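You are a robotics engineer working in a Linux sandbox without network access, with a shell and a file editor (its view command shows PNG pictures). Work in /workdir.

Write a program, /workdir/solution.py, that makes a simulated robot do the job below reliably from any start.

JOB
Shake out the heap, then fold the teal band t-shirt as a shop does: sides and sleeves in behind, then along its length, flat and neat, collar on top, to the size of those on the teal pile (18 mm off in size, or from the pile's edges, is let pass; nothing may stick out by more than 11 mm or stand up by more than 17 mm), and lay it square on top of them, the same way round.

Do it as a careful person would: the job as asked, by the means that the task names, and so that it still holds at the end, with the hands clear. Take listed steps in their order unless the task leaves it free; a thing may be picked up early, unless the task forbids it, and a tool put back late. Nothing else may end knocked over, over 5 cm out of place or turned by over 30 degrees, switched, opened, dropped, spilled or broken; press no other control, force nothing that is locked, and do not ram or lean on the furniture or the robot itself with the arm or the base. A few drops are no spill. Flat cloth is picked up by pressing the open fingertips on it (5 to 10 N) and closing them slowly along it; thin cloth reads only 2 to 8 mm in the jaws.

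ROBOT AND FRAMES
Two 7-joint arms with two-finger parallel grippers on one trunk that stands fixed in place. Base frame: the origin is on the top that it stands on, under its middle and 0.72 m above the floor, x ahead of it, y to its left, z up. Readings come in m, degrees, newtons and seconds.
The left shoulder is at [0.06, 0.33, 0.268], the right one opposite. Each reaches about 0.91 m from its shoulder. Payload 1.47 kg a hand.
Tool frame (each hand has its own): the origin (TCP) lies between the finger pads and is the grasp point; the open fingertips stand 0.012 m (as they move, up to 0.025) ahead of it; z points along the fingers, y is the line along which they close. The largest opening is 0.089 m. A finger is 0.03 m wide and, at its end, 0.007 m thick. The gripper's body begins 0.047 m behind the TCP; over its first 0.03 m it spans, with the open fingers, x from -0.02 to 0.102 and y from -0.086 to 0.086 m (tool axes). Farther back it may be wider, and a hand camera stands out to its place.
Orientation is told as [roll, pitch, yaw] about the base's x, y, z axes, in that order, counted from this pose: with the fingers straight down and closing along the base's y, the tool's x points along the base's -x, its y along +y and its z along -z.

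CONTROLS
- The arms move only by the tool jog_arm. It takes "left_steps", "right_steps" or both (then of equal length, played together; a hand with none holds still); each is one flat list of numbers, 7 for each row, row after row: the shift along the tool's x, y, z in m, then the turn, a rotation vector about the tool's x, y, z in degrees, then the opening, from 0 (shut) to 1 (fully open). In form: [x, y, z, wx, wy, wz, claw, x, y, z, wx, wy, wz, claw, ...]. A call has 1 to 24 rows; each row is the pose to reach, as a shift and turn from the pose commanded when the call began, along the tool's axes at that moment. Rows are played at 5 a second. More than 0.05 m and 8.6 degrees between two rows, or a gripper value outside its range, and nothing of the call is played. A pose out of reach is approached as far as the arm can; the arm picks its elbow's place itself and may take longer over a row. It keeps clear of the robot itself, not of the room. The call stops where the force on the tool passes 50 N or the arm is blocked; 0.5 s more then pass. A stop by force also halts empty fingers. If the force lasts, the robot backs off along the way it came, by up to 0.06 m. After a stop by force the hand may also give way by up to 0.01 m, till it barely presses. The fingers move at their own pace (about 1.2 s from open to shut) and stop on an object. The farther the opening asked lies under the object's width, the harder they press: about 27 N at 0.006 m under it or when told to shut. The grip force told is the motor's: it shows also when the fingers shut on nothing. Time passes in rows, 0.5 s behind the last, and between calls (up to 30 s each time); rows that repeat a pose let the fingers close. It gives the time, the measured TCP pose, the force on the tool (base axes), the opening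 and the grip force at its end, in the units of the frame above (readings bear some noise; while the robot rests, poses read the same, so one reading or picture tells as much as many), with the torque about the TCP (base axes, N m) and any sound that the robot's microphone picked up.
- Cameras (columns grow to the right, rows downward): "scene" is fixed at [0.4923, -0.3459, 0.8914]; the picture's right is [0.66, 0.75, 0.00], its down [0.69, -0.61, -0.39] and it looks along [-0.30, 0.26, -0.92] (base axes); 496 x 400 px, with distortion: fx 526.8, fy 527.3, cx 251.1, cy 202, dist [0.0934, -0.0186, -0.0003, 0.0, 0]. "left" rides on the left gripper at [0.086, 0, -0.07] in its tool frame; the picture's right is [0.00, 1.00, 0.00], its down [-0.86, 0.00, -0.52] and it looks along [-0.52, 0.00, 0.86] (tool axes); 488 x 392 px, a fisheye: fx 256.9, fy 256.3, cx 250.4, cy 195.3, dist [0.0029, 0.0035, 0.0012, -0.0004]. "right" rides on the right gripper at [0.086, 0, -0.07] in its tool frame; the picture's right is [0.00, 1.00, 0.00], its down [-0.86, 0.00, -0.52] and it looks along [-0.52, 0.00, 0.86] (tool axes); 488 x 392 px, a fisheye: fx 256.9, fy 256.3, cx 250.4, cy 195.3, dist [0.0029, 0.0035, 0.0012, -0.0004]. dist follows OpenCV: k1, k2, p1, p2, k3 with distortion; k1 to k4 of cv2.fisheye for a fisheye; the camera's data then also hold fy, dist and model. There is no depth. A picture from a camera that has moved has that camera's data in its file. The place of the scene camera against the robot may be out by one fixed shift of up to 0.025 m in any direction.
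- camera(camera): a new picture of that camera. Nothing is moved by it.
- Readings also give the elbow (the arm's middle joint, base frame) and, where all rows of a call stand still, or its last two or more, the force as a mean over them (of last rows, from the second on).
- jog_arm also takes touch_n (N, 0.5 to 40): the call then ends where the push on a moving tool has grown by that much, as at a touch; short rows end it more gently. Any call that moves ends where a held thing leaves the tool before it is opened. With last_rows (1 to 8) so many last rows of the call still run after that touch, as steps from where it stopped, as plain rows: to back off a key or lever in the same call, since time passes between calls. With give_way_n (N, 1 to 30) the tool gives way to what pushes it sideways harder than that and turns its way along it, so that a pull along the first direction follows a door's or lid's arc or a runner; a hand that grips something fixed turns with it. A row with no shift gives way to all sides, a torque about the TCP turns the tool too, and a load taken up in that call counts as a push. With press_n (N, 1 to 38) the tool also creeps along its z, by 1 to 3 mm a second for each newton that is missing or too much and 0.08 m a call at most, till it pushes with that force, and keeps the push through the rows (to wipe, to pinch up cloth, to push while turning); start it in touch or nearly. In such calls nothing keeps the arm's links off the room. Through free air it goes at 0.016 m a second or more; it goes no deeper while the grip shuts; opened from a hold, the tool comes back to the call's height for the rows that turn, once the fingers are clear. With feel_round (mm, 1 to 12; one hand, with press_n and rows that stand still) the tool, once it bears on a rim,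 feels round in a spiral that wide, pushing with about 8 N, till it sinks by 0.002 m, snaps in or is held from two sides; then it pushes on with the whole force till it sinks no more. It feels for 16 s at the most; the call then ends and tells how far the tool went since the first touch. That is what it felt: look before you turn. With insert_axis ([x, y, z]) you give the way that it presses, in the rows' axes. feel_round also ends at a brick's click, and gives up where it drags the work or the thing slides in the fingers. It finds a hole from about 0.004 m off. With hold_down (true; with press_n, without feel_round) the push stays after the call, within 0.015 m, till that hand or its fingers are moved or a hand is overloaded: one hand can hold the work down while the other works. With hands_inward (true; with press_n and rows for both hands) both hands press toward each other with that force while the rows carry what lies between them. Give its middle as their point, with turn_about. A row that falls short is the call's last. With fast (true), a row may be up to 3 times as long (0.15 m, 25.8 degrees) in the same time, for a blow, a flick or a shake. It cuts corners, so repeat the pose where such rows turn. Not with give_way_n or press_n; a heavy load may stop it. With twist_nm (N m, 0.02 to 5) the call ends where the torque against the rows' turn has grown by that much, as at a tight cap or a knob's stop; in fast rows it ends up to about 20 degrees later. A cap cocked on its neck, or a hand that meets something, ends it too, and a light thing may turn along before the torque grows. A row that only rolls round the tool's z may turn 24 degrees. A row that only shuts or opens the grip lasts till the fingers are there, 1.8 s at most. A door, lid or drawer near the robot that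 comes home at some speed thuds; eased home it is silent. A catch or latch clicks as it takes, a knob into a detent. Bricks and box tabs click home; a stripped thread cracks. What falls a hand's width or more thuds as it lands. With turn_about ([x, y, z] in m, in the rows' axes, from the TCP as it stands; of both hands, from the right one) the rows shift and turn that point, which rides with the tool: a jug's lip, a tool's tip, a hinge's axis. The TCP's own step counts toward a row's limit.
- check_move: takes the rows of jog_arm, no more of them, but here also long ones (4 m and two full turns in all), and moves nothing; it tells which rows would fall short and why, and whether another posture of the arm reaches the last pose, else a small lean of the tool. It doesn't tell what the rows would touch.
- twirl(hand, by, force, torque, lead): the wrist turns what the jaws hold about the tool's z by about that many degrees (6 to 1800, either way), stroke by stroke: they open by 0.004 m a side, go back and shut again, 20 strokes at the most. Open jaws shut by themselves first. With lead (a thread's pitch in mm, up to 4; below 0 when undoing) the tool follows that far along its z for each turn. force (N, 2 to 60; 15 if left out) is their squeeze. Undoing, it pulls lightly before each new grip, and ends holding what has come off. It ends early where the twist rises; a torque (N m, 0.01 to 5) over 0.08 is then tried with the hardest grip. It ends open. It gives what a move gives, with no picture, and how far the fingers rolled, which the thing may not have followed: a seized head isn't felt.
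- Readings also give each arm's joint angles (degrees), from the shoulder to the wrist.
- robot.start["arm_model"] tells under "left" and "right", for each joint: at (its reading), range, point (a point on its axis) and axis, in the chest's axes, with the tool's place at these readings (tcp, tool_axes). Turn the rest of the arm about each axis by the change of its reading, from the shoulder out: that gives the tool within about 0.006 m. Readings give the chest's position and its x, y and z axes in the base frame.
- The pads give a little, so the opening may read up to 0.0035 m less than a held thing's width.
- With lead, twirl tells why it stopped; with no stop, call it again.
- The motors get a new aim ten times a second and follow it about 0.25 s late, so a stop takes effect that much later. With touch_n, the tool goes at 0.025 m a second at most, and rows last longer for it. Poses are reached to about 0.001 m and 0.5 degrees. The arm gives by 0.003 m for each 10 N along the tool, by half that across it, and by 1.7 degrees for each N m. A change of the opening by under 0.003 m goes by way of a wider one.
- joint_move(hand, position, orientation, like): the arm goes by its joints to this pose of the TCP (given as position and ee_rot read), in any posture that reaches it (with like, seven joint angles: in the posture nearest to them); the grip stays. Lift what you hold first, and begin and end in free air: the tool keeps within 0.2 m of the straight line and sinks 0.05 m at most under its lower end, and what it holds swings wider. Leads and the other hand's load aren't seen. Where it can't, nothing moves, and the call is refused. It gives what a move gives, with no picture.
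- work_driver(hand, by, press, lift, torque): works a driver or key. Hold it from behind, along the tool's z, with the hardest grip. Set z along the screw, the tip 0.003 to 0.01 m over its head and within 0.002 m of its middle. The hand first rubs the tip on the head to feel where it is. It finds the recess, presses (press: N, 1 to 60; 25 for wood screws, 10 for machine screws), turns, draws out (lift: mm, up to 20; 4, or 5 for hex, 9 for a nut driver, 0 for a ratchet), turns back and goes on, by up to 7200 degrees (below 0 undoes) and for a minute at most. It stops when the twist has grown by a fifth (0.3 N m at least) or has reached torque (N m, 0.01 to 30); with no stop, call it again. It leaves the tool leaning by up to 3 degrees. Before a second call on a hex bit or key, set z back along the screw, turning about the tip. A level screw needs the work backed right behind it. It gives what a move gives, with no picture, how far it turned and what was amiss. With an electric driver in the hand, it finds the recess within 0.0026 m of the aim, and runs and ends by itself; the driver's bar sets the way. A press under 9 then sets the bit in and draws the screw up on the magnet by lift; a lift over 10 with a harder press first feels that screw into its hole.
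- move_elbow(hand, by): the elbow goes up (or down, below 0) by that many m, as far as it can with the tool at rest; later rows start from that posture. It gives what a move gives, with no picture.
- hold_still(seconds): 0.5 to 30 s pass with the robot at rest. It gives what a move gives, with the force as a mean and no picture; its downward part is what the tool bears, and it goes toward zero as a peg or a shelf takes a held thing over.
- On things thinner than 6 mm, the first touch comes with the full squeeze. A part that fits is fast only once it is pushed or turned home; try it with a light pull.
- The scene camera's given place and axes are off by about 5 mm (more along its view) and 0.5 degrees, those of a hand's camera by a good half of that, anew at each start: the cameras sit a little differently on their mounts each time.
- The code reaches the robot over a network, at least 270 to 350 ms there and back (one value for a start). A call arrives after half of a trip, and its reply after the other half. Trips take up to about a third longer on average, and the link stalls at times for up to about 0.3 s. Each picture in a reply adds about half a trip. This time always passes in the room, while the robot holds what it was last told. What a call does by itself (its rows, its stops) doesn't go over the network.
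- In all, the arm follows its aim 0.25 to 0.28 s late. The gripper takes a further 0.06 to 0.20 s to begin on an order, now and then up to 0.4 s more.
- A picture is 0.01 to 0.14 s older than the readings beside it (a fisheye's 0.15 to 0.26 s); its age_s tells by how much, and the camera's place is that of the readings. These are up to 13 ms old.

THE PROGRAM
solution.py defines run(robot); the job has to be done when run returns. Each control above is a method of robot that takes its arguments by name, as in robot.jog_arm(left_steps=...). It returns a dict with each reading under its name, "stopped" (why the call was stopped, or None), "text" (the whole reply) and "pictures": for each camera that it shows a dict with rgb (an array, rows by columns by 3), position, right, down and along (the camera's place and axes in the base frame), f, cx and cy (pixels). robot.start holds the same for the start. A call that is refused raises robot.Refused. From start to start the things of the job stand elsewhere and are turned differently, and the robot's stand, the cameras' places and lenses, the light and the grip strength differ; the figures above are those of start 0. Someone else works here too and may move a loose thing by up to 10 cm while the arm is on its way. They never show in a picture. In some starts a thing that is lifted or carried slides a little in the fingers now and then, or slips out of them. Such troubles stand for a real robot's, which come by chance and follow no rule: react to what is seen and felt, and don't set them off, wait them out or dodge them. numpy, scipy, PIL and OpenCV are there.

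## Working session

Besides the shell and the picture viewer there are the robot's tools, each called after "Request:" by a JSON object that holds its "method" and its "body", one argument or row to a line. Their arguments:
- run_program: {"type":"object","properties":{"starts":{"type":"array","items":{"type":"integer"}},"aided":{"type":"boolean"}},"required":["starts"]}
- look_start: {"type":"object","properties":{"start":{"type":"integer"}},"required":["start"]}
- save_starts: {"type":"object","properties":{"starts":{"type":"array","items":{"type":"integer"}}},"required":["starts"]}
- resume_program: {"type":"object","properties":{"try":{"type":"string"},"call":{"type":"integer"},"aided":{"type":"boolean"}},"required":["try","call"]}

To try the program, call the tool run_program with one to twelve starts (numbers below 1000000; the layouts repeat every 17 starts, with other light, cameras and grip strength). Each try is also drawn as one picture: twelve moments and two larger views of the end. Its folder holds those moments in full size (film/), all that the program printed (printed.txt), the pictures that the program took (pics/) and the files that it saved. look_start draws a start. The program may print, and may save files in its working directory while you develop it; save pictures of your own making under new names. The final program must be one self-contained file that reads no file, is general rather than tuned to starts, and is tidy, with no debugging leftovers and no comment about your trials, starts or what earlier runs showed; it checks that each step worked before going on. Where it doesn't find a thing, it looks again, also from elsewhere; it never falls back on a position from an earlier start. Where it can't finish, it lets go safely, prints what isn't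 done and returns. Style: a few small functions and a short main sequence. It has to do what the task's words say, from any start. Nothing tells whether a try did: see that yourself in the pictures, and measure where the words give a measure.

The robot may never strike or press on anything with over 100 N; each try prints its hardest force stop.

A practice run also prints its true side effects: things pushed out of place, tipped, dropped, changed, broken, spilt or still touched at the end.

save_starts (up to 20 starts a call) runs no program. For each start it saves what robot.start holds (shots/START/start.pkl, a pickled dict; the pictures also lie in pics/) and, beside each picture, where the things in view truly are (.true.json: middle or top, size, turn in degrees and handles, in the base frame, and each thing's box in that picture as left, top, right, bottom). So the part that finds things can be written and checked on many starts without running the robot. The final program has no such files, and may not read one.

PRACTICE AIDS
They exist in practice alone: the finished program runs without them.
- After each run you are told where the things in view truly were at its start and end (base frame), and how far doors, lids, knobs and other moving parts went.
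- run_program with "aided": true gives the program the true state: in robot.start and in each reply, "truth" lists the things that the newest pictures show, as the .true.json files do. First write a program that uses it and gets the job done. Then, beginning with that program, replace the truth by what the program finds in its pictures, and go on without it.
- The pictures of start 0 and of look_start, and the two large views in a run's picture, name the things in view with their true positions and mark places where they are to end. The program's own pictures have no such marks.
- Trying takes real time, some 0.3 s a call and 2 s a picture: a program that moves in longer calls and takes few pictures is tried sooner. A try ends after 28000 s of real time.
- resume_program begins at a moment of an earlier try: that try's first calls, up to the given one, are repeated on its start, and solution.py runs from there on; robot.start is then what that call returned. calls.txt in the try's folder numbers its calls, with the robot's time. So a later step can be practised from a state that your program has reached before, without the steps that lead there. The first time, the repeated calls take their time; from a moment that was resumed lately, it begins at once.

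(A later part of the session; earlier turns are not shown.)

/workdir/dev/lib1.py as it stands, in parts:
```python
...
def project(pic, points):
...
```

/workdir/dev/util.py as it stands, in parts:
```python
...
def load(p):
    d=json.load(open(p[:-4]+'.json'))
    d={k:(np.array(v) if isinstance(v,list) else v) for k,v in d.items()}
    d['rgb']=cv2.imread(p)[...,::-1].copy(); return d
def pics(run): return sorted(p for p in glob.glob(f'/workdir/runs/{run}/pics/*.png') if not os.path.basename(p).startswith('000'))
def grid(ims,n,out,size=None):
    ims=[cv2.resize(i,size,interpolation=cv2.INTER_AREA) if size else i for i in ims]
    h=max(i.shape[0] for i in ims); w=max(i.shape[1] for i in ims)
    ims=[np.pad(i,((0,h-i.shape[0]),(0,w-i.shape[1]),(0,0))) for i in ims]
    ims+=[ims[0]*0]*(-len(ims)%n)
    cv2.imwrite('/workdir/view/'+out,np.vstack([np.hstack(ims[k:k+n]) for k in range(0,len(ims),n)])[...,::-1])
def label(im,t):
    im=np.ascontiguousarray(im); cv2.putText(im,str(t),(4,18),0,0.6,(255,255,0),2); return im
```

```bash
cd /workdir; cat dev/x4.py; cat dev/util.py dev/sheet.py dev/brief.py; cat dev/fake.py; cat dev/kin.py
```

```text
def view_pose(h, xy, z=0.45):
    return np.r_[xy, z], aim(outward(h, xy), 14), 1.0


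def shirt_mask(pic, z=0.004):
    m = teal(ortho(pic, z)) & (GRID[..., 1] < PILE_Y) & (GRID[..., 0] < 0.8)
    bs = blobs(m)
    return max(bs, key=lambda b: b.sum()) if bs else m


PILE_Y = 0.13
XM = 0.38
HD = {}


def lay_tip(a, h, long):
    """Hang from hand h, shake, drag toward its own side; the other hand then looks."""
    o, s = OTHER[h], SIDE[h]
    top, run = (0.66, 0.42) if long else (0.46, 0.3)
    y0 = -0.33 if h == "left" else 0.08
    if not long and h == "left":
        y0 = -0.28
    park = ([0.3, 0.4, 0.4], aim(0, 14), 1.0) if o == "left" else ([0.27, -0.55, 0.45], aim(-30, 14), 1.0)
    a.go(**{h: [(a.pos[h] + [0, 0, 0.1],), pose(h, [XM, y0 + 0.06 * s, top])], o: [(a.pos[o] + [0, 0, 0.06],), park]})
    shake(a, [h], [0, 0, 0.13], 2)
    end = np.array([XM, y0 + s * run, top - run + 0.02])
    look = view_pose(o, [XM - 0.03, y0 + s * 0.03], 0.36)
    a.go(**{h: [pose(h, [XM, y0, top]), pose(h, (end + [XM, y0, top]) / 2), pose(h, end)], o: [(), (), look]})
    pic = a.shot(o)
    pts = GRID[shirt_mask(pic)]
    d = np.linalg.norm(pts - end[:2], axis=1)
    keep = (pts - end[:2])[:, 1] * s < 0
    d[~keep] = 0
    tip = pts[np.argmax(d)]
    inward = pts[np.linalg.norm(pts - tip, axis=1) < 0.05].mean(0) - tip
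    inward /= np.linalg.norm(inward)
    say("TIP", tip, inward, "length", d.max() + end[2] * 0.9)
    spot = tip + 0.018 * inward
    HD[h] = outward(h, end)
    HD[o] = jaw_heading(o, spot, bearing(inward) + (90 if VAR % 2 else 0))
    w = pinch(a, **{o: (spot, HD[o])})
    return np.hypot(d.max(), end[2])


def release(a, hands):
    a.go(**{h: (None, None, 0.5) for h in hands})


def overview(a):
    a.go(**{h: [(a.pos[h] + [0, 0, 0.07],), view_pose(h, [0.36, -0.05 + 0.15 * SIDE[h]], 0.5)] for h in HANDS})
    return a.shot("left"), a.shot("right")


def run(robot):
    global VAR
    VAR = [9, 10, 13, 14, 15, 7, 26, 27, 30, 31, 32, 24].index(START)
    a = Arms(robot)
    a.swing("right", *view_pose("right", [0.36, -0.3], 0.42)[:2])
    a.swing("left", *view_pose("left", [0.36, 0.1], 0.42)[:2])
    m = shirt_mask(a.shot("right"), 0.03)
    c = GRID[m].mean(0) + ([0, 0] if VAR < 4 else 0.045 * unit(90 * (VAR // 2)))
    z = 0.1 if VAR < 4 else 0.085
    a.go(left=[pose("left", np.r_[c, 0.2], claw=0.45), pose("left", np.r_[c, z]), (None, None, 0)], right=[([0.27, -0.55, 0.45], aim(-30, 14))])
    lay_tip(a, "left", False)
    release(a, ["left"])
    L = lay_tip(a, "right", True)
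    say("chord", L)
    mid, half = -0.1, 0.2
    def both(x, z, half, skew=0.0, hd=None):
        return {h: pose(h, [x - skew * SIDE[h], mid + half * SIDE[h], z], heading=HD[h]) for h in HANDS}
    g = both(0.5, 0.48, min(L / 2, 0.26))
    a.go(**{h: [(a.pos[h] + [0, 0, 0.08],), g[h]] for h in HANDS})
    a.go(**{h: (a.pos[h] + [0, 0.09 * SIDE[h], 0],) for h in HANDS}, step=0.01, touch_n=4)
    half = (a.pos["left"][1] - a.pos["right"][1]) / 2
    say("TAUT", 2 * half)
    half -= 0.01
    a.go(**both(0.52, 0.48, half))
    shake(a, HANDS, [0.12, 0, 0.05], 2)
    a.shot("left"); a.shot("scene")
    g1, g2 = both(0.62, 0.42, half), both(0.25, 0.04, half, 0.04)
    a.go(**{h: [g1[h], g2[h]] for h in HANDS})
    release(a, HANDS)
    overview(a)
    for k in range(2):
        own = np.array(a.truth["own_corners"])[:, :2]
        mask = shirt_mask(a.shot("right"))
        dist = ndimage.distance_transform_edt(mask) * RES
        depth = [dist[int((X1 - p[0]) / RES), int((Y1 - p[1]) / RES)] for p in own]
        pair = min([(0, 3), (1, 2)], key=lambda ij: depth[ij[0]] + depth[ij[1]] + 0.02 * (own[ij[0], 0] + own[ij[1], 0]))
        pair = sorted(pair, key=lambda i: -own[i, 1])
        say("PAIR", pair, depth)
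        pts = GRID[mask]
        spots = {}
        for h, i in zip(HANDS, pair):
            inward = pts[np.linalg.norm(pts - own[i], axis=1) < 0.06].mean(0) - own[i]
            inward /= np.linalg.norm(inward)
            spot = own[i] + 0.018 * inward
            line = bearing(own[pair[0]] - own[pair[1]])
            spots[h] = (spot, jaw_heading(h, spot, line + 90))
            HD[h] = spots[h][1] + 90 - line
        pinch(a, **spots)
        g = both(0.52, 0.6, 0.17)
        a.go(**{h: [(a.pos[h] + [0, 0, 0.1],), g[h]] for h in HANDS})
        a.go(**{h: (a.pos[h] + [0, 0.08 * SIDE[h], 0],) for h in HANDS}, step=0.01, touch_n=3)
        half = (a.pos["left"][1] - a.pos["right"][1]) / 2
        say("TAUT", 2 * half)
        half -= 0.012
        a.go(**both(0.52, 0.6, half))
        shake(a, HANDS, [0.1, 0, 0.06], 2)
        a.shot("scene")
        skew = 0.04 if pair[0] > 1 else -0.04
        g1, g2 = both(0.68, 0.56, half), both(0.23, 0.04, half - 0.005, skew)
        gm = both(0.45, 0.27, half)
        a.go(**{h: [g1[h], gm[h], g2[h]] for h in HANDS})
        release(a, HANDS)
        overview(a)
        if a.truth["lies_open"] > 0.85:
            break
import json,glob,os,sys,cv2,numpy as np
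def load(p):
    d=json.load(open(p[:-4]+'.json'))
    d={k:(np.array(v) if isinstance(v,list) else v) for k,v in d.items()}
    d['rgb']=cv2.imread(p)[...,::-1].copy(); return d
def pics(run): return sorted(p for p in glob.glob(f'/workdir/runs/{run}/pics/*.png') if not os.path.basename(p).startswith('000'))
def grid(ims,n,out,size=None):
    ims=[cv2.resize(i,size,interpolation=cv2.INTER_AREA) if size else i for i in ims]
    h=max(i.shape[0] for i in ims); w=max(i.shape[1] for i in ims)
    ims=[np.pad(i,((0,h-i.shape[0]),(0,w-i.shape[1]),(0,0))) for i in ims]
    ims+=[ims[0]*0]*(-len(ims)%n)
    cv2.imwrite('/workdir/view/'+out,np.vstack([np.hstack(ims[k:k+n]) for k in range(0,len(ims),n)])[...,::-1])
def label(im,t):
    im=np.ascontiguousarray(im); cv2.putText(im,str(t),(4,18),0,0.6,(255,255,0),2); return im
import sys; sys.path.insert(0,'/workdir/dev')
from util import *
import lib1 as L
def crop(p,z=0.004): return L.ortho(load(p),z)[60:420,130:560]
if __name__=='__main__':
    run=sys.argv[1]; idx=eval(sys.argv[2]); starts=sys.argv[3:]
    ims=[]
    for s in starts:
        ps=pics(f'{run}_start{s}')
        for k in idx:
            if k>=len(ps): ims.append(np.zeros((10,10,3),'u1')); continue
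            im=load(ps[k])['rgb'] if 'scene' in ps[k] else crop(ps[k])
            ims.append(label(cv2.resize(im,(300,251),interpolation=cv2.INTER_AREA),f'{s}:{k}'))
    grid(ims,len(idx),'a.png')
import sys,re
run=sys.argv[1]
for s in sys.argv[2:]:
    out=[];t0=0
    for l in open(f'/workdir/runs/{run}_start{s}/log.txt'):
        m=re.match(r'\s+\[\s*\d+\] t=([\d.]+) (\w+)',l)
        if m:
            t=float(m[1]); w=re.findall(r'([LR]) \[[^]]*\] F\[[^]]*\] w([\d.]+)',l)
            w=''.join(f'{h}{x}' for h,x in w if float(x)<20)
            tag='P' if 'press_n' in l else 'S' if 'fast' in l else 'T' if 'touch_n' in l else ''
            if 'reach' in l: tag+='!reach'
            if 'stopped' in l and 'touch_n' not in l: tag+='!stop'
            if m[2]=='jog' and (w or tag): out.append(f'{tag}{"(%.0fs)"%(t-t0) if "P" in tag else ""}{w}')
            t0=t
        elif l.startswith('TAUT'): out.append('taut'+l[5:10])
    print(s,' '.join(out))
"""A kinematic stand-in for the robot, to catch programming errors before a real try."""
import sys,pickle,numpy as np
sys.path.insert(0,'/workdir/dev')
from scipy.spatial.transform import Rotation as Rot
import kin
D=Rot.from_matrix(np.diag([-1.,1,-1]))
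class Refused(Exception): pass
class Fake:
    Refused=Refused
    def __init__(s,start,pic_fn=None,ik=True):
        s.start=pickle.load(open(f'/workdir/shots/{start}/start.pkl','rb')); s.r=dict(s.start); s.pic_fn=pic_fn; s.ik=ik; s.n=0
        s.p={h:np.array(s.r[h+'_position']) for h in('left','right')}; s.R={h:Rot.from_euler('xyz',s.r[h+'_ee_rot'],degrees=True)*D for h in s.p}
        s.q={h:np.array(s.r[h+'_joint angles']) for h in s.p}; s.c={h:1 for h in s.p}
    def out(s,**k):
        for h in s.p:
            s.r[h+'_position']=s.p[h].round(4).tolist(); s.r[h+'_ee_rot']=(s.R[h]*D.inv()).as_euler('xyz',degrees=True).tolist()
            s.r[h+'_joint angles']=s.q[h].tolist(); s.r[h+'_grip_width']=max(0.0035,s.c[h]*0.089); s.r[h+'_grasp_force']=27 if s.c[h]==0 else 0
        return dict(s.r,**{'pictures':{},**k})
    def jog_arm(s,left_steps=None,right_steps=None,fast=False,**o):
        s.n+=1; rows={h:np.reshape(v,(-1,7)) for h,v in (('left',left_steps),('right',right_steps)) if v is not None}
        assert len({len(v) for v in rows.values()})==1
        n=len(next(iter(rows.values()))); assert 1<=n<=24
        p0=dict(s.p);R0=dict(s.R);k=3 if fast else 1
        for i in range(n):
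            for h,v in rows.items():
                p=p0[h]+R0[h].apply(v[i,:3]);R=R0[h]*Rot.from_rotvec(v[i,3:6],degrees=True)
                assert np.linalg.norm(p-s.p[h])<=0.05*k and np.degrees((R*s.R[h].inv()).magnitude())<=8.6*k and 0<=v[i,6]<=1,(h,i)
                s.p[h],s.R[h],s.c[h]=p,R,v[i,6]
                if s.ik and (i%2==0 or i==n-1):
                    s.q[h],e,er=kin.ik(h,p,R,s.q[h])
                    if e>0.004 or er>2: print('  !! IK call',s.n,'row',i,h,p.round(3),round(e,3),round(er,1),s.q[h].round())
            if s.ik and (i%2==0 or i==n-1):
                d=gap(s.q)
                if d<0.02: print('  !! arms close call',s.n,'row',i,round(d,3),s.p['left'].round(2),s.p['right'].round(2))
        s.r['time']+=0.85+0.2*n
        return s.out()
    def joint_move(s,hand,position,orientation,like=None):
        s.p[hand]=np.array(position);s.R[hand]=Rot.from_euler('xyz',orientation,degrees=True)*D
        s.q[hand],e,er=kin.ik(hand,s.p[hand],s.R[hand],np.array(like,float))
        if e>0.004: print('  !! IK swing',hand,e)
        return s.out()
    def hold_still(s,seconds): return s.out()
    def camera(s,camera):
        pic=dict(s.start['pictures'][camera])
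        if camera!='scene':
            R=s.R[camera]; pic.update(position=s.p[camera]+R.apply([.086,0,-.07]),right=R.apply([0,1,0]),down=R.apply([-.8557,0,-.5175]),along=R.apply([-.5175,0,.8557]))
            if s.pic_fn: pic['rgb']=s.pic_fn(pic)
        return s.out(pictures={camera:pic},truth=[{'name':'band','own_corners':[[.31,-.25,0],[.53,-.25,0],[.53,.01,0],[.31,.01,0]],'neck':0,'lies_open':0.9,'top_z':0}])
def balls(h,q):
    p,R,pts,_=kin.fk(h,q)
    seg=lambda a,b,r,n:[(*(a+(b-a)*t),r) for t in np.linspace(0,1,n)]
    return np.array(seg(pts[0]*[1,1,0],pts[0],.06,4)+seg(pts[0],pts[3],.06,5)+seg(pts[3],pts[5],.055,6)+seg(pts[5],pts[6],.05,2)+seg(pts[6],p-R[:,2]*.06,.05,3)+[(*p,.025),(*(p+R@[.086,0,-.07]),.025)])
def gap(q):
    a,b=balls('left',q['left']),balls('right',q['right'])
    return (np.linalg.norm(a[:,None,:3]-b[None,:,:3],axis=2)-a[:,None,3]-b[None,:,3]).min()
def painter(fn):
    def paint(pic):
        v,u=np.mgrid[:392,:488]; x=(u-pic['cx'])/pic['f']; y=(v-pic['cy'])/pic['fy']; t=np.hypot(x,y)+1e-9
        d=(np.sin(t)/t*x)[...,None]*pic['right']+(np.sin(t)/t*y)[...,None]*pic['down']+np.cos(t)[...,None]*pic['along']
        k=-pic['position'][2]/np.minimum(d[...,2],-1e-3); return fn(pic['position'][:2]+d[...,:2]*k[...,None])
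    return paint
import pickle,numpy as np
from scipy.spatial.transform import Rotation as Rot
from scipy.optimize import least_squares
M=pickle.load(open('/workdir/shots/0/start.pkl','rb'))['arm_model']
CH=np.array([0,0,0.268])
def fk(h,q):
    m=M[h]; R=np.eye(3); t=np.zeros(3); pts=[]; axs=[]
    for p,a,q0,qq in zip(m['point'],m['axis'],m['at'],q):
        p=np.array(p);a=np.array(a)/np.linalg.norm(a)
        pts.append(R@p+t+CH); axs.append(R@a)
        r=Rot.from_rotvec(a*np.radians(qq-q0)).as_matrix()
        t=R@(p-r@p)+t; R=R@r
    return R@np.array(m['tcp'])+t+CH, R@np.array(m['tool_axes']).T, np.array(pts), np.array(axs)
def ik(h,p,rot,q0,w=0.002):
    lim=np.array(M[h]['range'])
    def f(q):
        a,R,_,_=fk(h,q)
        return np.r_[(a-p)*10,Rot.from_matrix(R@rot.as_matrix().T).as_rotvec()*3,np.radians(q-q0)*w*10]
    r=least_squares(f,np.clip(q0,lim[:,0]+1,lim[:,1]-1),bounds=(lim[:,0],lim[:,1]),x_scale=50,max_nfev=60)
    return r.x,np.linalg.norm(r.fun[:3])/10,np.degrees(np.linalg.norm(r.fun[3:6])/3)
if __name__=='__main__':
    np.set_printoptions(precision=3,suppress=True)
    for h in M:
        for q in [[0,0,0,90,0,90,0],[30,0,0,90,0,90,0],[0,0,0,90,0,90,30],[0,0,0,90,0,60,0],[0,0,0,90,0,0,0],[0,20,0,90,0,90,0],[0,0,0,60,0,90,0]]:
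            p,R,pts,_=fk(h,q); print(h,q,p,'x',R[:,0],'z',R[:,2],'elbow',pts[3],'wrist',pts[5])
    print(fk('right',[115.1, -11.9, -91.3, 67.6, 1.3, 139.4, -152.7])[0], fk('left',[109.4, -104.8, -21.7, 112.4, -55.2, 130.1, -175.1])[0])
```

```bash
cd /workdir; cat start0/pics/000_scene.true.json 2>/dev/null | head -100; ls start0/pics shots/0/pics; cat shots/0/pics/000_scene.true.json; ls runs/007_start9 runs/007_start9/pics; tail -20 runs/007_start9/printed.txt
```

```text
shots/0/pics:
000_left.json
000_left.png
000_left.true.json
000_right.json
000_right.png
000_right.true.json
000_scene.json
000_scene.png
000_scene.true.json

start0/pics:
000_left.json
000_left.png
000_right.json
000_right.png
000_scene.json
000_scene.png
{"time_s": 0.0, "things": [{"name": "teal band t-shirt", "centre": [0.406, -0.232, 0.035], "corners": [[0.379, -0.332, 0.006], [0.509, -0.294, 0.007], [0.443, -0.146, 0.01], [0.297, -0.165, 0.004]], "top_z": 0.128, "own_corners": [[0.325, -0.228, 0.002], [0.401, -0.209, 0.001], [0.423, -0.33, 0.001], [0.344, -0.16, 0.003]], "lies_open": 0.17, "neck": [0.498, -0.283, 0.002], "box": [213, 255, 328, 404]}, {"name": "folded teal t-shirt", "centre": [0.367, 0.267, 0.031], "size": [0.215, 0.244, 0.021], "yaw": 93.0, "tilt": 0, "foot_top_z": [0.021, 0.041], "box": [380, 70, 487, 172]}, {"name": "folded teal t-shirt", "centre": [0.368, 0.262, 0.01], "size": [0.215, 0.244, 0.021], "yaw": 91.0, "tilt": 0, "foot_top_z": [-0.002, 0.022], "box": [378, 128, 506, 212]}]}runs/007_start9:
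calls.txt
film
film.png
log.txt
pics
printed.txt
solution.py

runs/007_start9/pics:
000_left.json
000_left.png
000_right.json
000_right.png
000_scene.json
000_scene.png
004_right.json
004_right.png
011_right.json
011_right.png
022_left.json
022_left.png
031_left.json
031_left.png
032_scene.json
032_scene.png
037_left.json
037_left.png
038_right.json
038_right.png
039_right.json
039_right.png
049_scene.json
049_scene.png
055_left.json
055_left.png
056_right.json
056_right.png
057_right.json
057_right.png
066_scene.json
066_scene.png
071_left.json
071_left.png
072_right.json
072_right.png
```

View /workdir/start0/pics/000_scene.png

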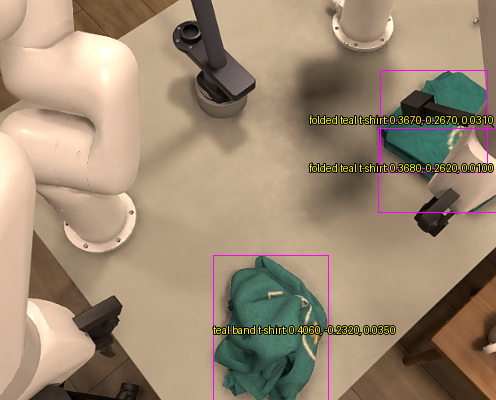

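```bash
cd /workdir; python3 dev/sheet.py 007 [1,2,6,10,14] 9 10 13 14 15 7; cp view/a.png view/b.png; python3 dev/sheet.py 007 [1,2,6,10,14] 26 27 30 31 32 24; cat runs/007_start9/log.txt | cut -c1-260 | head -70
```

```text
  [   4] t=3.6 swing  R [0.3602, -0.3002, 0.4199] F[-0.2, 0.3, 0.1] w88.8 q[6, -43, 0, 125, 0, 84, 0]
  [   7] t=7.5 swing  L [0.3597, 0.1001, 0.4202] F[0.9, -0.2, -0.3] w89.0 q[36, -29, 1, 116, 0, 78, 0]
  [  10] t=7.5 cam right #4  taken
     truth own [[0.536, -0.16, 0.002], [0.609, -0.133, 0.001], [0.644, -0.251, 0.001], [0.548, -0.09, 0.003]] neck [0.714, -0.196, 0.002] open 0.17 top 0.127
  [ 138] t=16.9 jog 14   L [0.5958, -0.1566, 0.0993] F[-0.3, 0.1, -0.1] w4.4 q[40, 52, 4, 63, -4, 55, 2] R [0.2697, -0.5495, 0.4504] F[0.8, 0.8, 0.8] w88.8 q[-11, -44, -20, 118, -14, 91, 1]
  [ 187] t=20.1 jog 11   L [0.3812, -0.2189, 0.4608] F[0.0, -0.7, -0.4] w4.2 q[49, 16, 14, 67, -5, 72, 2] R [0.269, -0.549, 0.4506] F[-0.7, 0.1, 0.3] w88.8 q[-12, -44, -19, 118, -14, 91, 0]
  [ 216] t=22.9 jog 4 {'fast': True}  L [0.3795, -0.2201, 0.457] F[-0.5, 0.2, -0.3] w4.2 q[48, 16, 15, 68, -6, 71, 3]
  [ 270] t=27.6 jog 15   L [0.3802, 0.0195, 0.1805] F[-0.8, 0.4, -0.1] w4.2 q[39, -1, 5, 127, 0, 55, 0] R [0.35, -0.2492, 0.3599] F[0.4, 1.0, 0.3] w88.8 q[10, -46, 4, 137, 4, 75, -3]
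  [ 278] t=27.6 cam right #5  taken
     truth own [[0.374, -0.144, 0.027], [0.407, -0.117, 0.031], [0.435, -0.112, 0.001], [0.312, -0.136, 0.001]] neck [0.382, -0.11, 0.003] open 0.16 top 0.171
TIP [ 0.3   -0.142] [0.566579   0.82400743] length 0.3426765064971094
  [ 318] t=31.1 jog 10   R [0.31, -0.1282, 0.0332] F[0.7, -0.6, 0.3] w39.8 q[-6, -4, 46, 159, 7, 24, 68]
  [ 372] t=34.4 jog 4 {'press_n': 7}  R [0.3124, -0.1265, 0.0294] F[0.1, 0.1, 7.9] w4.8 q[-6, -2, 46, 159, 4, 22, 71]
  [ 407] t=36.1 jog 1   L [0.3801, 0.0195, 0.1804] F[-0.3, 0.3, 0.6] w44.2 q[39, -1, 5, 127, 0, 55, 0]
  [ 477] t=40.4 jog 16   R [0.3783, 0.0218, 0.6574] F[0.6, 0.2, -0.5] w4.5 q[18, -5, 26, 61, 4, 89, -2] L [0.2982, 0.3987, 0.3987] F[-0.1, -0.6, -0.4] w88.6 q[15, -58, -16, 133, -15, 90, 4]
  [ 508] t=42.9 jog 4 {'fast': True}  R [0.3794, 0.023, 0.6586] F[0.2, 0.4, -0.5] w4.5 q[18, -4, 27, 60, 4, 89, -2]
  [ 576] t=48.0 jog 17   R [0.3794, -0.3405, 0.2606] F[0.4, 0.5, -0.1] w4.5 q[-4, -31, 2, 140, 1, 71, -1] L [0.3508, 0.05, 0.3605] F[0.7, 0.5, 0.8] w88.6 q[39, -26, 4, 124, 3, 68, -2]
  [ 586] t=48.0 cam left #6  taken
     truth own [[0.332, -0.213, 0.005], [0.371, -0.036, 0.002], [0.359, -0.129, 0.001], [0.388, -0.35, 0.228]] neck [0.337, -0.275, 0.002] open 0.23 top 0.259
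TIP [ 0.366 -0.044] [ 0.23977386 -0.97082877] length 0.5303308961279604
  [ 637] t=52.4 jog 11   L [0.3716, -0.0622, 0.0349] F[-0.1, -0.3, -0.5] w40.1 q[40, 24, 11, 122, -8, 36, 71]
  [ 685] t=55.2 jog 4 {'press_n': 7}  L [0.3735, -0.0646, 0.0293] F[0.3, -0.1, 5.9] w5.0 q[40, 25, 11, 121, -8, 34, 70]
chord 0.39422328698340486
  [ 742] t=59.3 jog 12   L [0.4985, 0.0945, 0.4789] F[-0.4, -0.3, -0.4] w4.9 q[25, 8, 4, 66, -1, 101, 43] R [0.4997, -0.2956, 0.4792] F[0.6, 0.3, -0.8] w4.5 q[-2, 1, 7, 74, 0, 106, 6]
  [ 772] t=61.9 jog 10 {'touch_n': 4} stopped in row 5 (right hand): the force on the tool changed by as much as was asked; the commanded pose now lies on the row's line, as far along as the tool got L [0.4972, 0.1285, 0.4787] F[0.8, -4.0, -0.4] w4.9 q[22, 4, 
TAUT 0.4556
  [ 785] t=63.1 jog 1   L [0.5202, 0.1183, 0.4802] F[0.4, -2.0, -1.0] w4.9 q[22, 10, 3, 63, -1, 102, 39] R [0.5202, -0.3193, 0.4806] F[-0.3, 2.5, 0.3] w5.0 q[-3, 5, 6, 68, -1, 106, 4]
  [ 823] t=65.5 jog 4 {'fast': True}  L [0.5198, 0.1175, 0.4813] F[0.2, -2.4, 0.2] w4.9 q[22, 10, 4, 63, -1, 102, 39] R [0.5182, -0.3209, 0.4815] F[0.1, 2.5, 0.5] w5.0 q[-4, 5, 5, 68, -1, 107, 3]
  [ 831] t=65.5 cam left #7  taken
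     truth own [[0.526, -0.052, 0.277], [0.518, 0.137, 0.44], [0.618, 0.009, 0.209], [0.529, -0.329, 0.448]] neck [0.539, -0.223, 0.223] open 0.2 top 0.479
  [ 840] t=65.5 cam scene #8  taken
     truth own [[0.559, -0.055, 0.275], [0.518, 0.137, 0.439], [0.427, 0.043, 0.164], [0.529, -0.329, 0.448]] neck [0.493, -0.223, 0.22] open 0.25 top 0.479
  [ 903] t=70.7 jog 16   L [0.2131, 0.12, 0.0404] F[1.5, -3.1, -0.3] w4.9 q[39, -17, 19, 171, 13, 25, 59] R [0.2903, -0.3231, 0.0389] F[-1.3, 2.8, 0.3] w5.0 q[-2, -20, 5, 173, 3, 32, 2]
  [ 921] t=72.4 jog 1   L [0.2114, 0.1213, 0.04] F[-0.3, 0.1, 0.1] w44.6 q[38, -18, 20, 171, 12, 26, 60] R [0.2911, -0.3234, 0.04] F[0.0, 0.1, 0.7] w45.0 q[-2, -20, 5, 172, 3, 32, 2]
  [ 934] t=75.7 jog 12   L [0.3607, 0.1013, 0.4996] F[-0.2, 0.6, 0.1] w88.4 q[42, -23, -3, 98, -2, 91, 1] R [0.3607, -0.2013, 0.5001] F[-0.9, -0.1, 1.2] w88.8 q[10, -32, 8, 104, 5, 94, -6]
  [ 936] t=75.7 cam left #9  taken
     truth own [[0.421, -0.025, 0.03], [0.204, 0.147, 0.002], [0.426, 0.063, 0.001], [0.286, -0.334, 0.012]] neck [0.46, -0.184, 0.006] open 0.52 top 0.034
  [ 937] t=75.7 cam right #10  taken
     truth own [[0.421, -0.025, 0.03], [0.204, 0.147, 0.002], [0.426, 0.063, 0.001], [0.286, -0.334, 0.012]] neck [0.46, -0.184, 0.006] open 0.52 top 0.034
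  [ 939] t=75.7 cam right #11  taken
     truth own [[0.421, -0.025, 0.03], [0.204, 0.147, 0.002], [0.426, 0.063, 0.001], [0.286, -0.334, 0.012]] neck [0.46, -0.184, 0.006] open 0.52 top 0.034
PAIR [1, 2] [np.float64(0.0), np.float64(0.0), np.float64(0.0), np.float64(0.005656854249492381)]
  [ 945] t=81.1 jog 14   L [0.2091, 0.1333, 0.0335] F[-0.5, 0.0, 0.9] w39.8 q[44, -18, 12, 174, 7, 24, 28] R [0.4176, 0.0436, 0.032] F[0.2, 0.5, 0.6] w40.0 q[16, 30, 32, 116, -25, 40, 85]
  [1006] t=87.6 jog 4 {'press_n': 7}  L [0.2105, 0.1308, 0.0277] F[-0.5, -0.3, 8.0] w4.1 q[44, -15, 12, 174, 7, 21, 28] R [0.4192, 0.0436, 0.0281] F[0.1, -0.9, 7.7] w4.8 q[16, 31, 31, 116, -26, 39, 85]
  [1076] t=92.5 jog 16   L [0.5216, 0.0689, 0.5974] F[0.8, -0.6, -0.8] w3.3 q[43, 3, -14, 62, 1, 86, -61] R [0.5188, -0.2699, 0.5996] F[1.3, 0.6, -0.3] w3.8 q[-13, -6, 17, 68, 3, 93, 96]
  [1111] t=94.8 jog 9 {'touch_n': 3} stopped in row 4 (left hand): the force on the tool changed by as much as was asked; the commanded pose now lies on the row's line, as far along as the tool got L [0.5216, 0.0937, 0.5975] F[0.0, -3.2, -0.9] w3.3 q[42, 0, -1
TAUT 0.3871
  [1129] t=95.9 jog 1   L [0.5198, 0.0818, 0.6004] F[-0.8, -1.0, 0.4] w3.3 q[42, 1, -14, 64, 0, 85, -62] R [0.5201, -0.2828, 0.6001] F[0.8, 0.2, 1.0] w3.8 q[-13, -6, 16, 69, 3, 93, 94]
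  [1168] t=98.5 jog 4 {'fast': True}  L [0.5199, 0.0831, 0.6008] F[0.1, -0.7, -0.4] w3.3 q[42, 1, -14, 64, 0, 85, -62] R [0.518, -0.2802, 0.6024] F[0.4, 1.1, -0.4] w3.8 q[-14, -6, 18, 68, 3, 93, 95]
  [1174] t=98.5 cam scene #12  taken
     truth own [[0.439, 0.049, 0.312], [0.532, 0.085, 0.578], [0.536, -0.284, 0.567], [0.561, -0.122, 0.114]] neck [0.525, -0.301, 0.331] open 0.14 top 0.594
  [1253] t=104.1 jog 21   L [0.2704, 0.0797, 0.0411] F[-1.5, -2.9, 1.6] w3.3 q[52, -4, -2, 158, -1, 26, -39] R [0.19, -0.2803, 0.0387] F[1.5, 2.3, 0.3] w3.8 q[-2, -23, 28, 173, 13, 54, 102]
  [1295] t=106.7 jog 1   L [0.2717, 0.0789, 0.0407] F[-0.4, -0.1, -0.3] w44.9 q[52, -3, -2, 158, -1, 26, -39] R [0.1899, -0.2803, 0.0388] F[-0.1, 0.2, 0.9] w44.1 q[-2, -23, 28, 173, 13, 54, 102]
  [1334] t=111.1 jog 17   L [0.3603, 0.099, 0.5003] F[0.3, 0.2, 0.0] w87.8 q[38, -23, 0, 98, 0, 91, 0] R [0.3601, -0.2018, 0.4994] F[-0.6, 0.2, 0.1] w88.5 q[28, -32, -3, 105, -3, 94, 2]
  [1337] t=111.1 cam left #13  taken
     truth own [[0.425, 0.09, 0.002], [0.268, 0.066, 0.044], [0.196, -0.27, 0.008], [0.634, -0.148, 0.005]] neck [0.398, -0.312, 0.004] open 0.74 top 0.05
  [1339] t=111.1 cam right #14  taken
     truth own [[0.425, 0.09, 0.002], [0.268, 0.066, 0.044], [0.196, -0.27, 0.008], [0.634, -0.148, 0.005]] neck [0.398, -0.312, 0.004] open 0.74 top 0.05
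  [1342] t=111.1 cam right #15  taken
     truth own [[0.425, 0.09, 0.002], [0.268, 0.066, 0.044], [0.196, -0.27, 0.008], [0.634, -0.148, 0.005]] neck [0.398, -0.312, 0.004] open 0.74 top 0.05
PAIR [1, 2] [np.float64(0.010770329614269008), np.float64(0.008), np.float64(0.00447213595499958), np.float64(0.0)]
  [1357] t=116.2 jog 13   L [0.2826, 0.0557, 0.0348] F[0.1, 0.1, 2.3] w40.1 q[53, 2, -2, 153, 0, 26, -51] R [0.2194, -0.2607, 0.0426] F[0.3, 0.6, -0.6] w39.5 q[43, -20, -22, 170, -10, 50, -46]
  [1446] t=122.8 jog 4 {'press_n': 7}  L [0.2831, 0.0551, 0.0327] F[0.4, 0.3, 6.7] w3.4 q[53, 2, -2, 153, 0, 24, -51] R [0.2153, -0.2625, 0.028] F[-0.4, -0.6, 7.5] w0.2 q[43, -18, -22, 171, -10, 45, -47]
  [1478] t=127.0 jog 16   L [0.5217, 0.0685, 0.5993] F[-0.8, -0.6, -1.4] w1.8 q[40, 3, -11, 61, 1, 86, -61] R [0.5201, -0.2679, 0.6001] F[-0.5, -1.3, 0.0] w0.2 q[44, -6, -31, 68, -6, 93, -79]
  [1498] t=131.1 jog 9 {'touch_n': 3}  L [0.521, 0.1484, 0.5992] F[-0.1, 0.8, -1.2] w1.8 q[35, -5, -14, 70, 3, 85, -69] R [0.5195, -0.3475, 0.5996] F[0.2, 0.7, 0.0] w0.2 q[39, -8, -37, 68, -3, 93, -89]
TAUT 0.5
  [1504] t=132.3 jog 1   L [0.5209, 0.1366, 0.5989] F[-0.5, 0.2, -1.1] w1.8 q[36, -4, -12, 70, -2, 84, -66] R [0.5194, -0.3346, 0.5997] F[-0.6, 0.1, -0.5] w0.2 q[40, -8, -33, 69, -8, 93, -86]
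  [1515] t=134.5 jog 4 {'fast': True}  L [0.5206, 0.137, 0.5991] F[-0.4, 0.1, -0.7] w1.8 q[40, -5, -16, 70, -2, 84, -66] R [0.5192, -0.3361, 0.5999] F[-0.6, 0.3, -0.1] w0.2 q[43, -8, -36, 69, -8, 93, -86]
  [1518] t=134.5 cam scene #16  taken
     truth own [[0.496, 0.156, 0.393], [0.483, 0.134, 0.424], [0.554, 0.172, 0.229], [0.633, 0.112, 0.187]] neck [0.533, 0.05, 0.137] open 0.12 top 0.588
```

View /workdir/view/b.png

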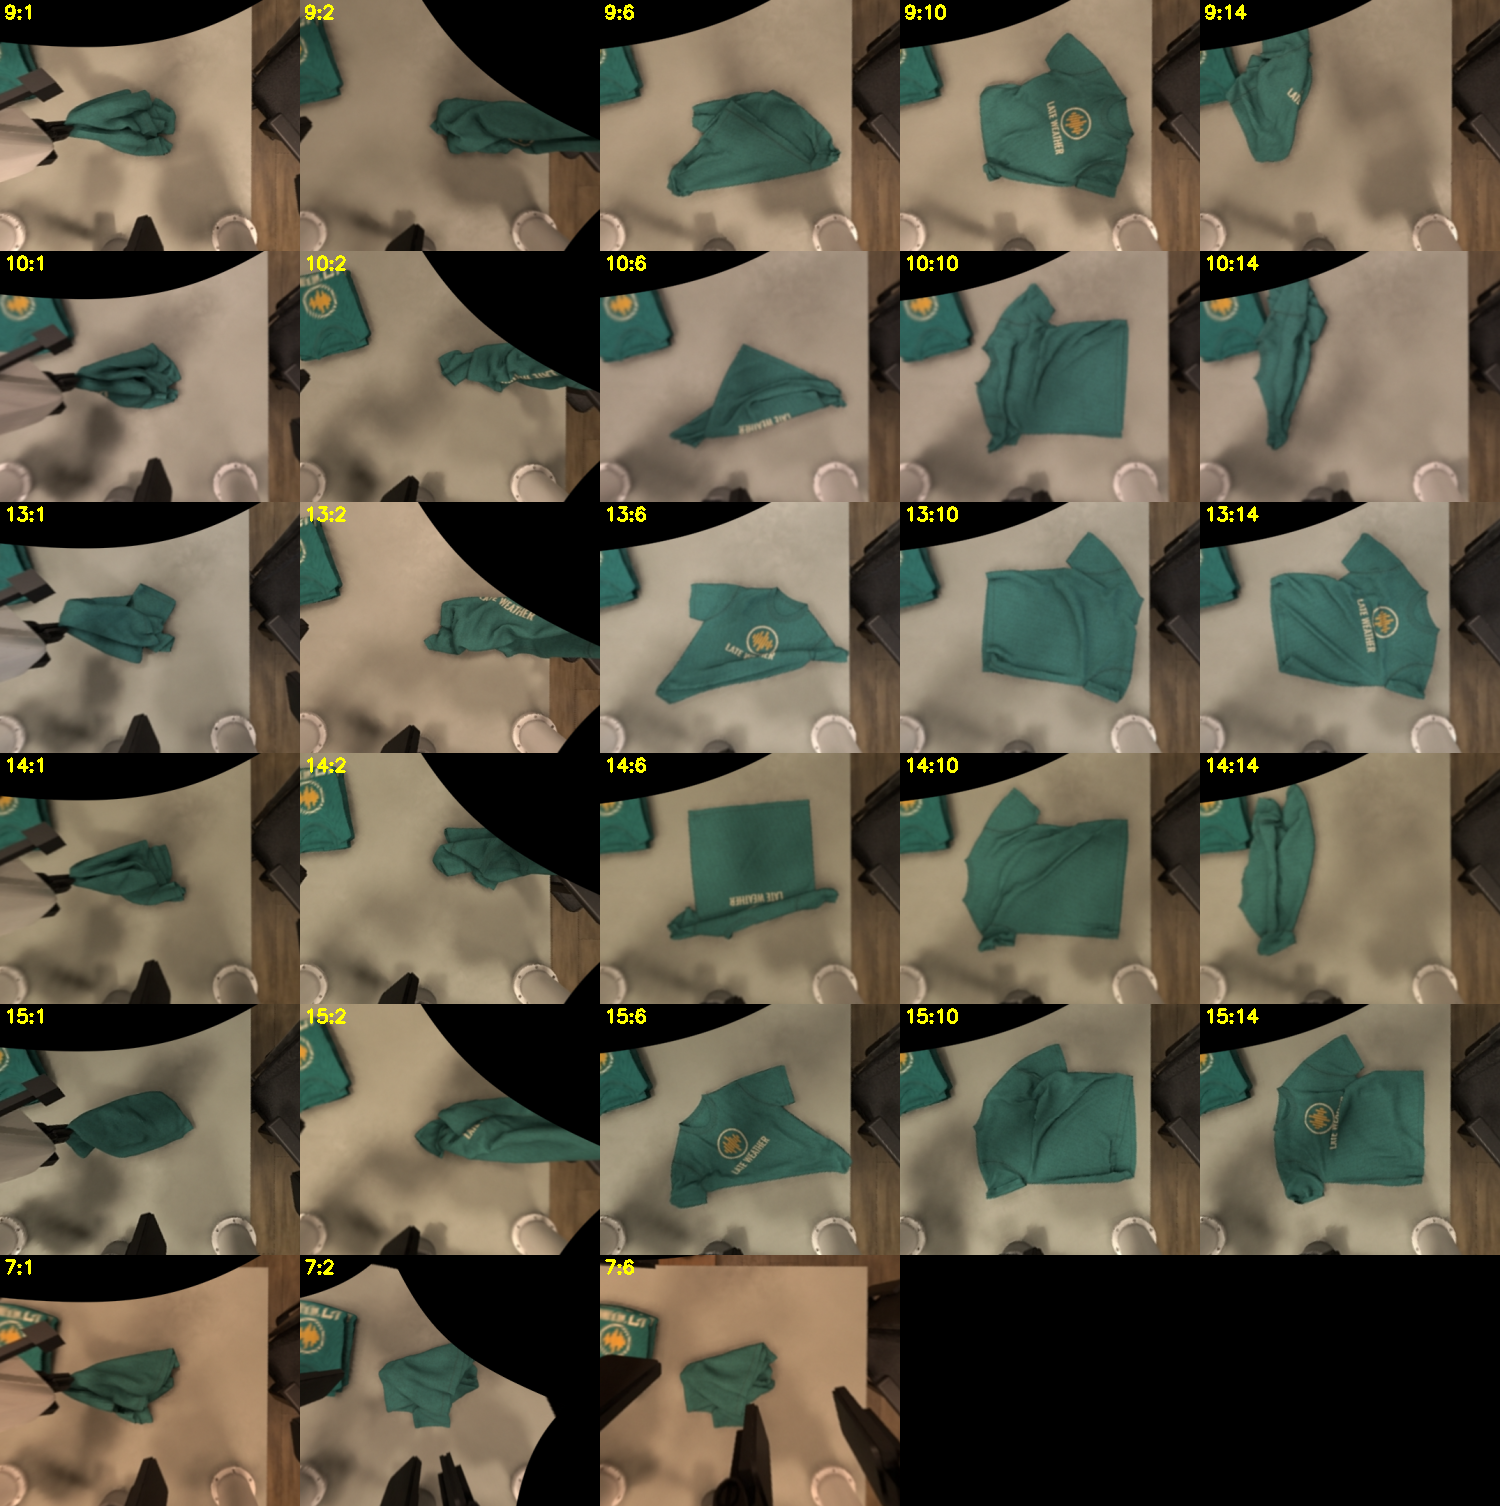

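View /workdir/view/a.png

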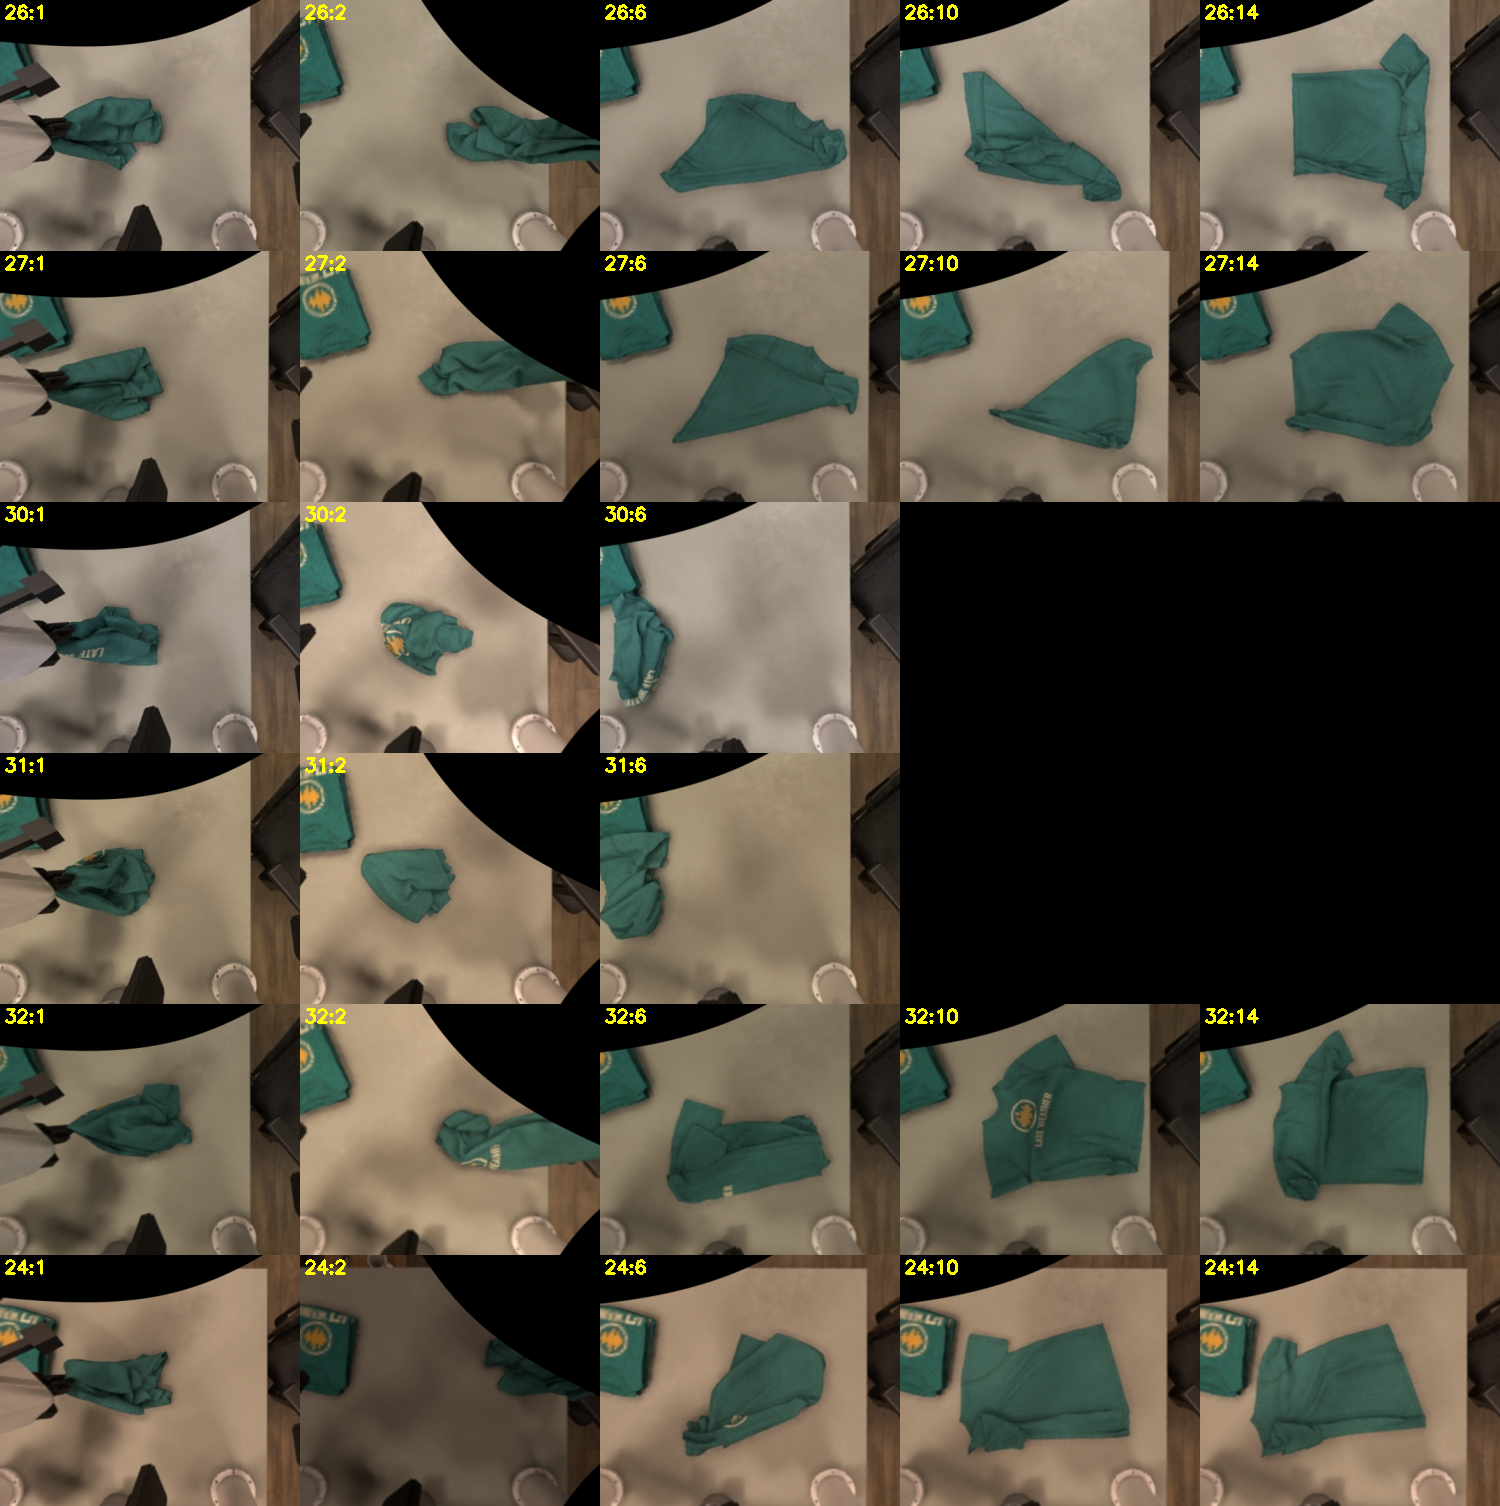

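```bash
cd /workdir; cat > dev/zoom.py <<'E'
import sys; sys.path.insert(0,'/workdir/dev')
from util import *
import lib1 as L
def big(p,x1=0.75,y1=0.2,n=(650,650),res=0.001,z=0.003):
    pic=load(p); G=np.dstack(np.meshgrid(x1-res*np.arange(n[0]),y1-res*np.arange(n[1]),indexing='ij'))
    uv=L.project(pic,np.dstack([G,np.full(G.shape[:2],z)])).astype('f4')
    im=cv2.remap(pic['rgb'],uv[...,0],uv[...,1],cv2.INTER_CUBIC)
    return np.clip(im*1.4,0,255).astype('u1')
if __name__=='__main__':
    ims=[label(big(pics('007_start'+a.split(':')[0])[int(a.split(':')[1])]),a) for a in sys.argv[1:]]
    grid(ims,3,'a.png')
E
python3 dev/zoom.py 32:10 13:10 13:6 14:6 14:10 24:10
```

```text
(no output)
```

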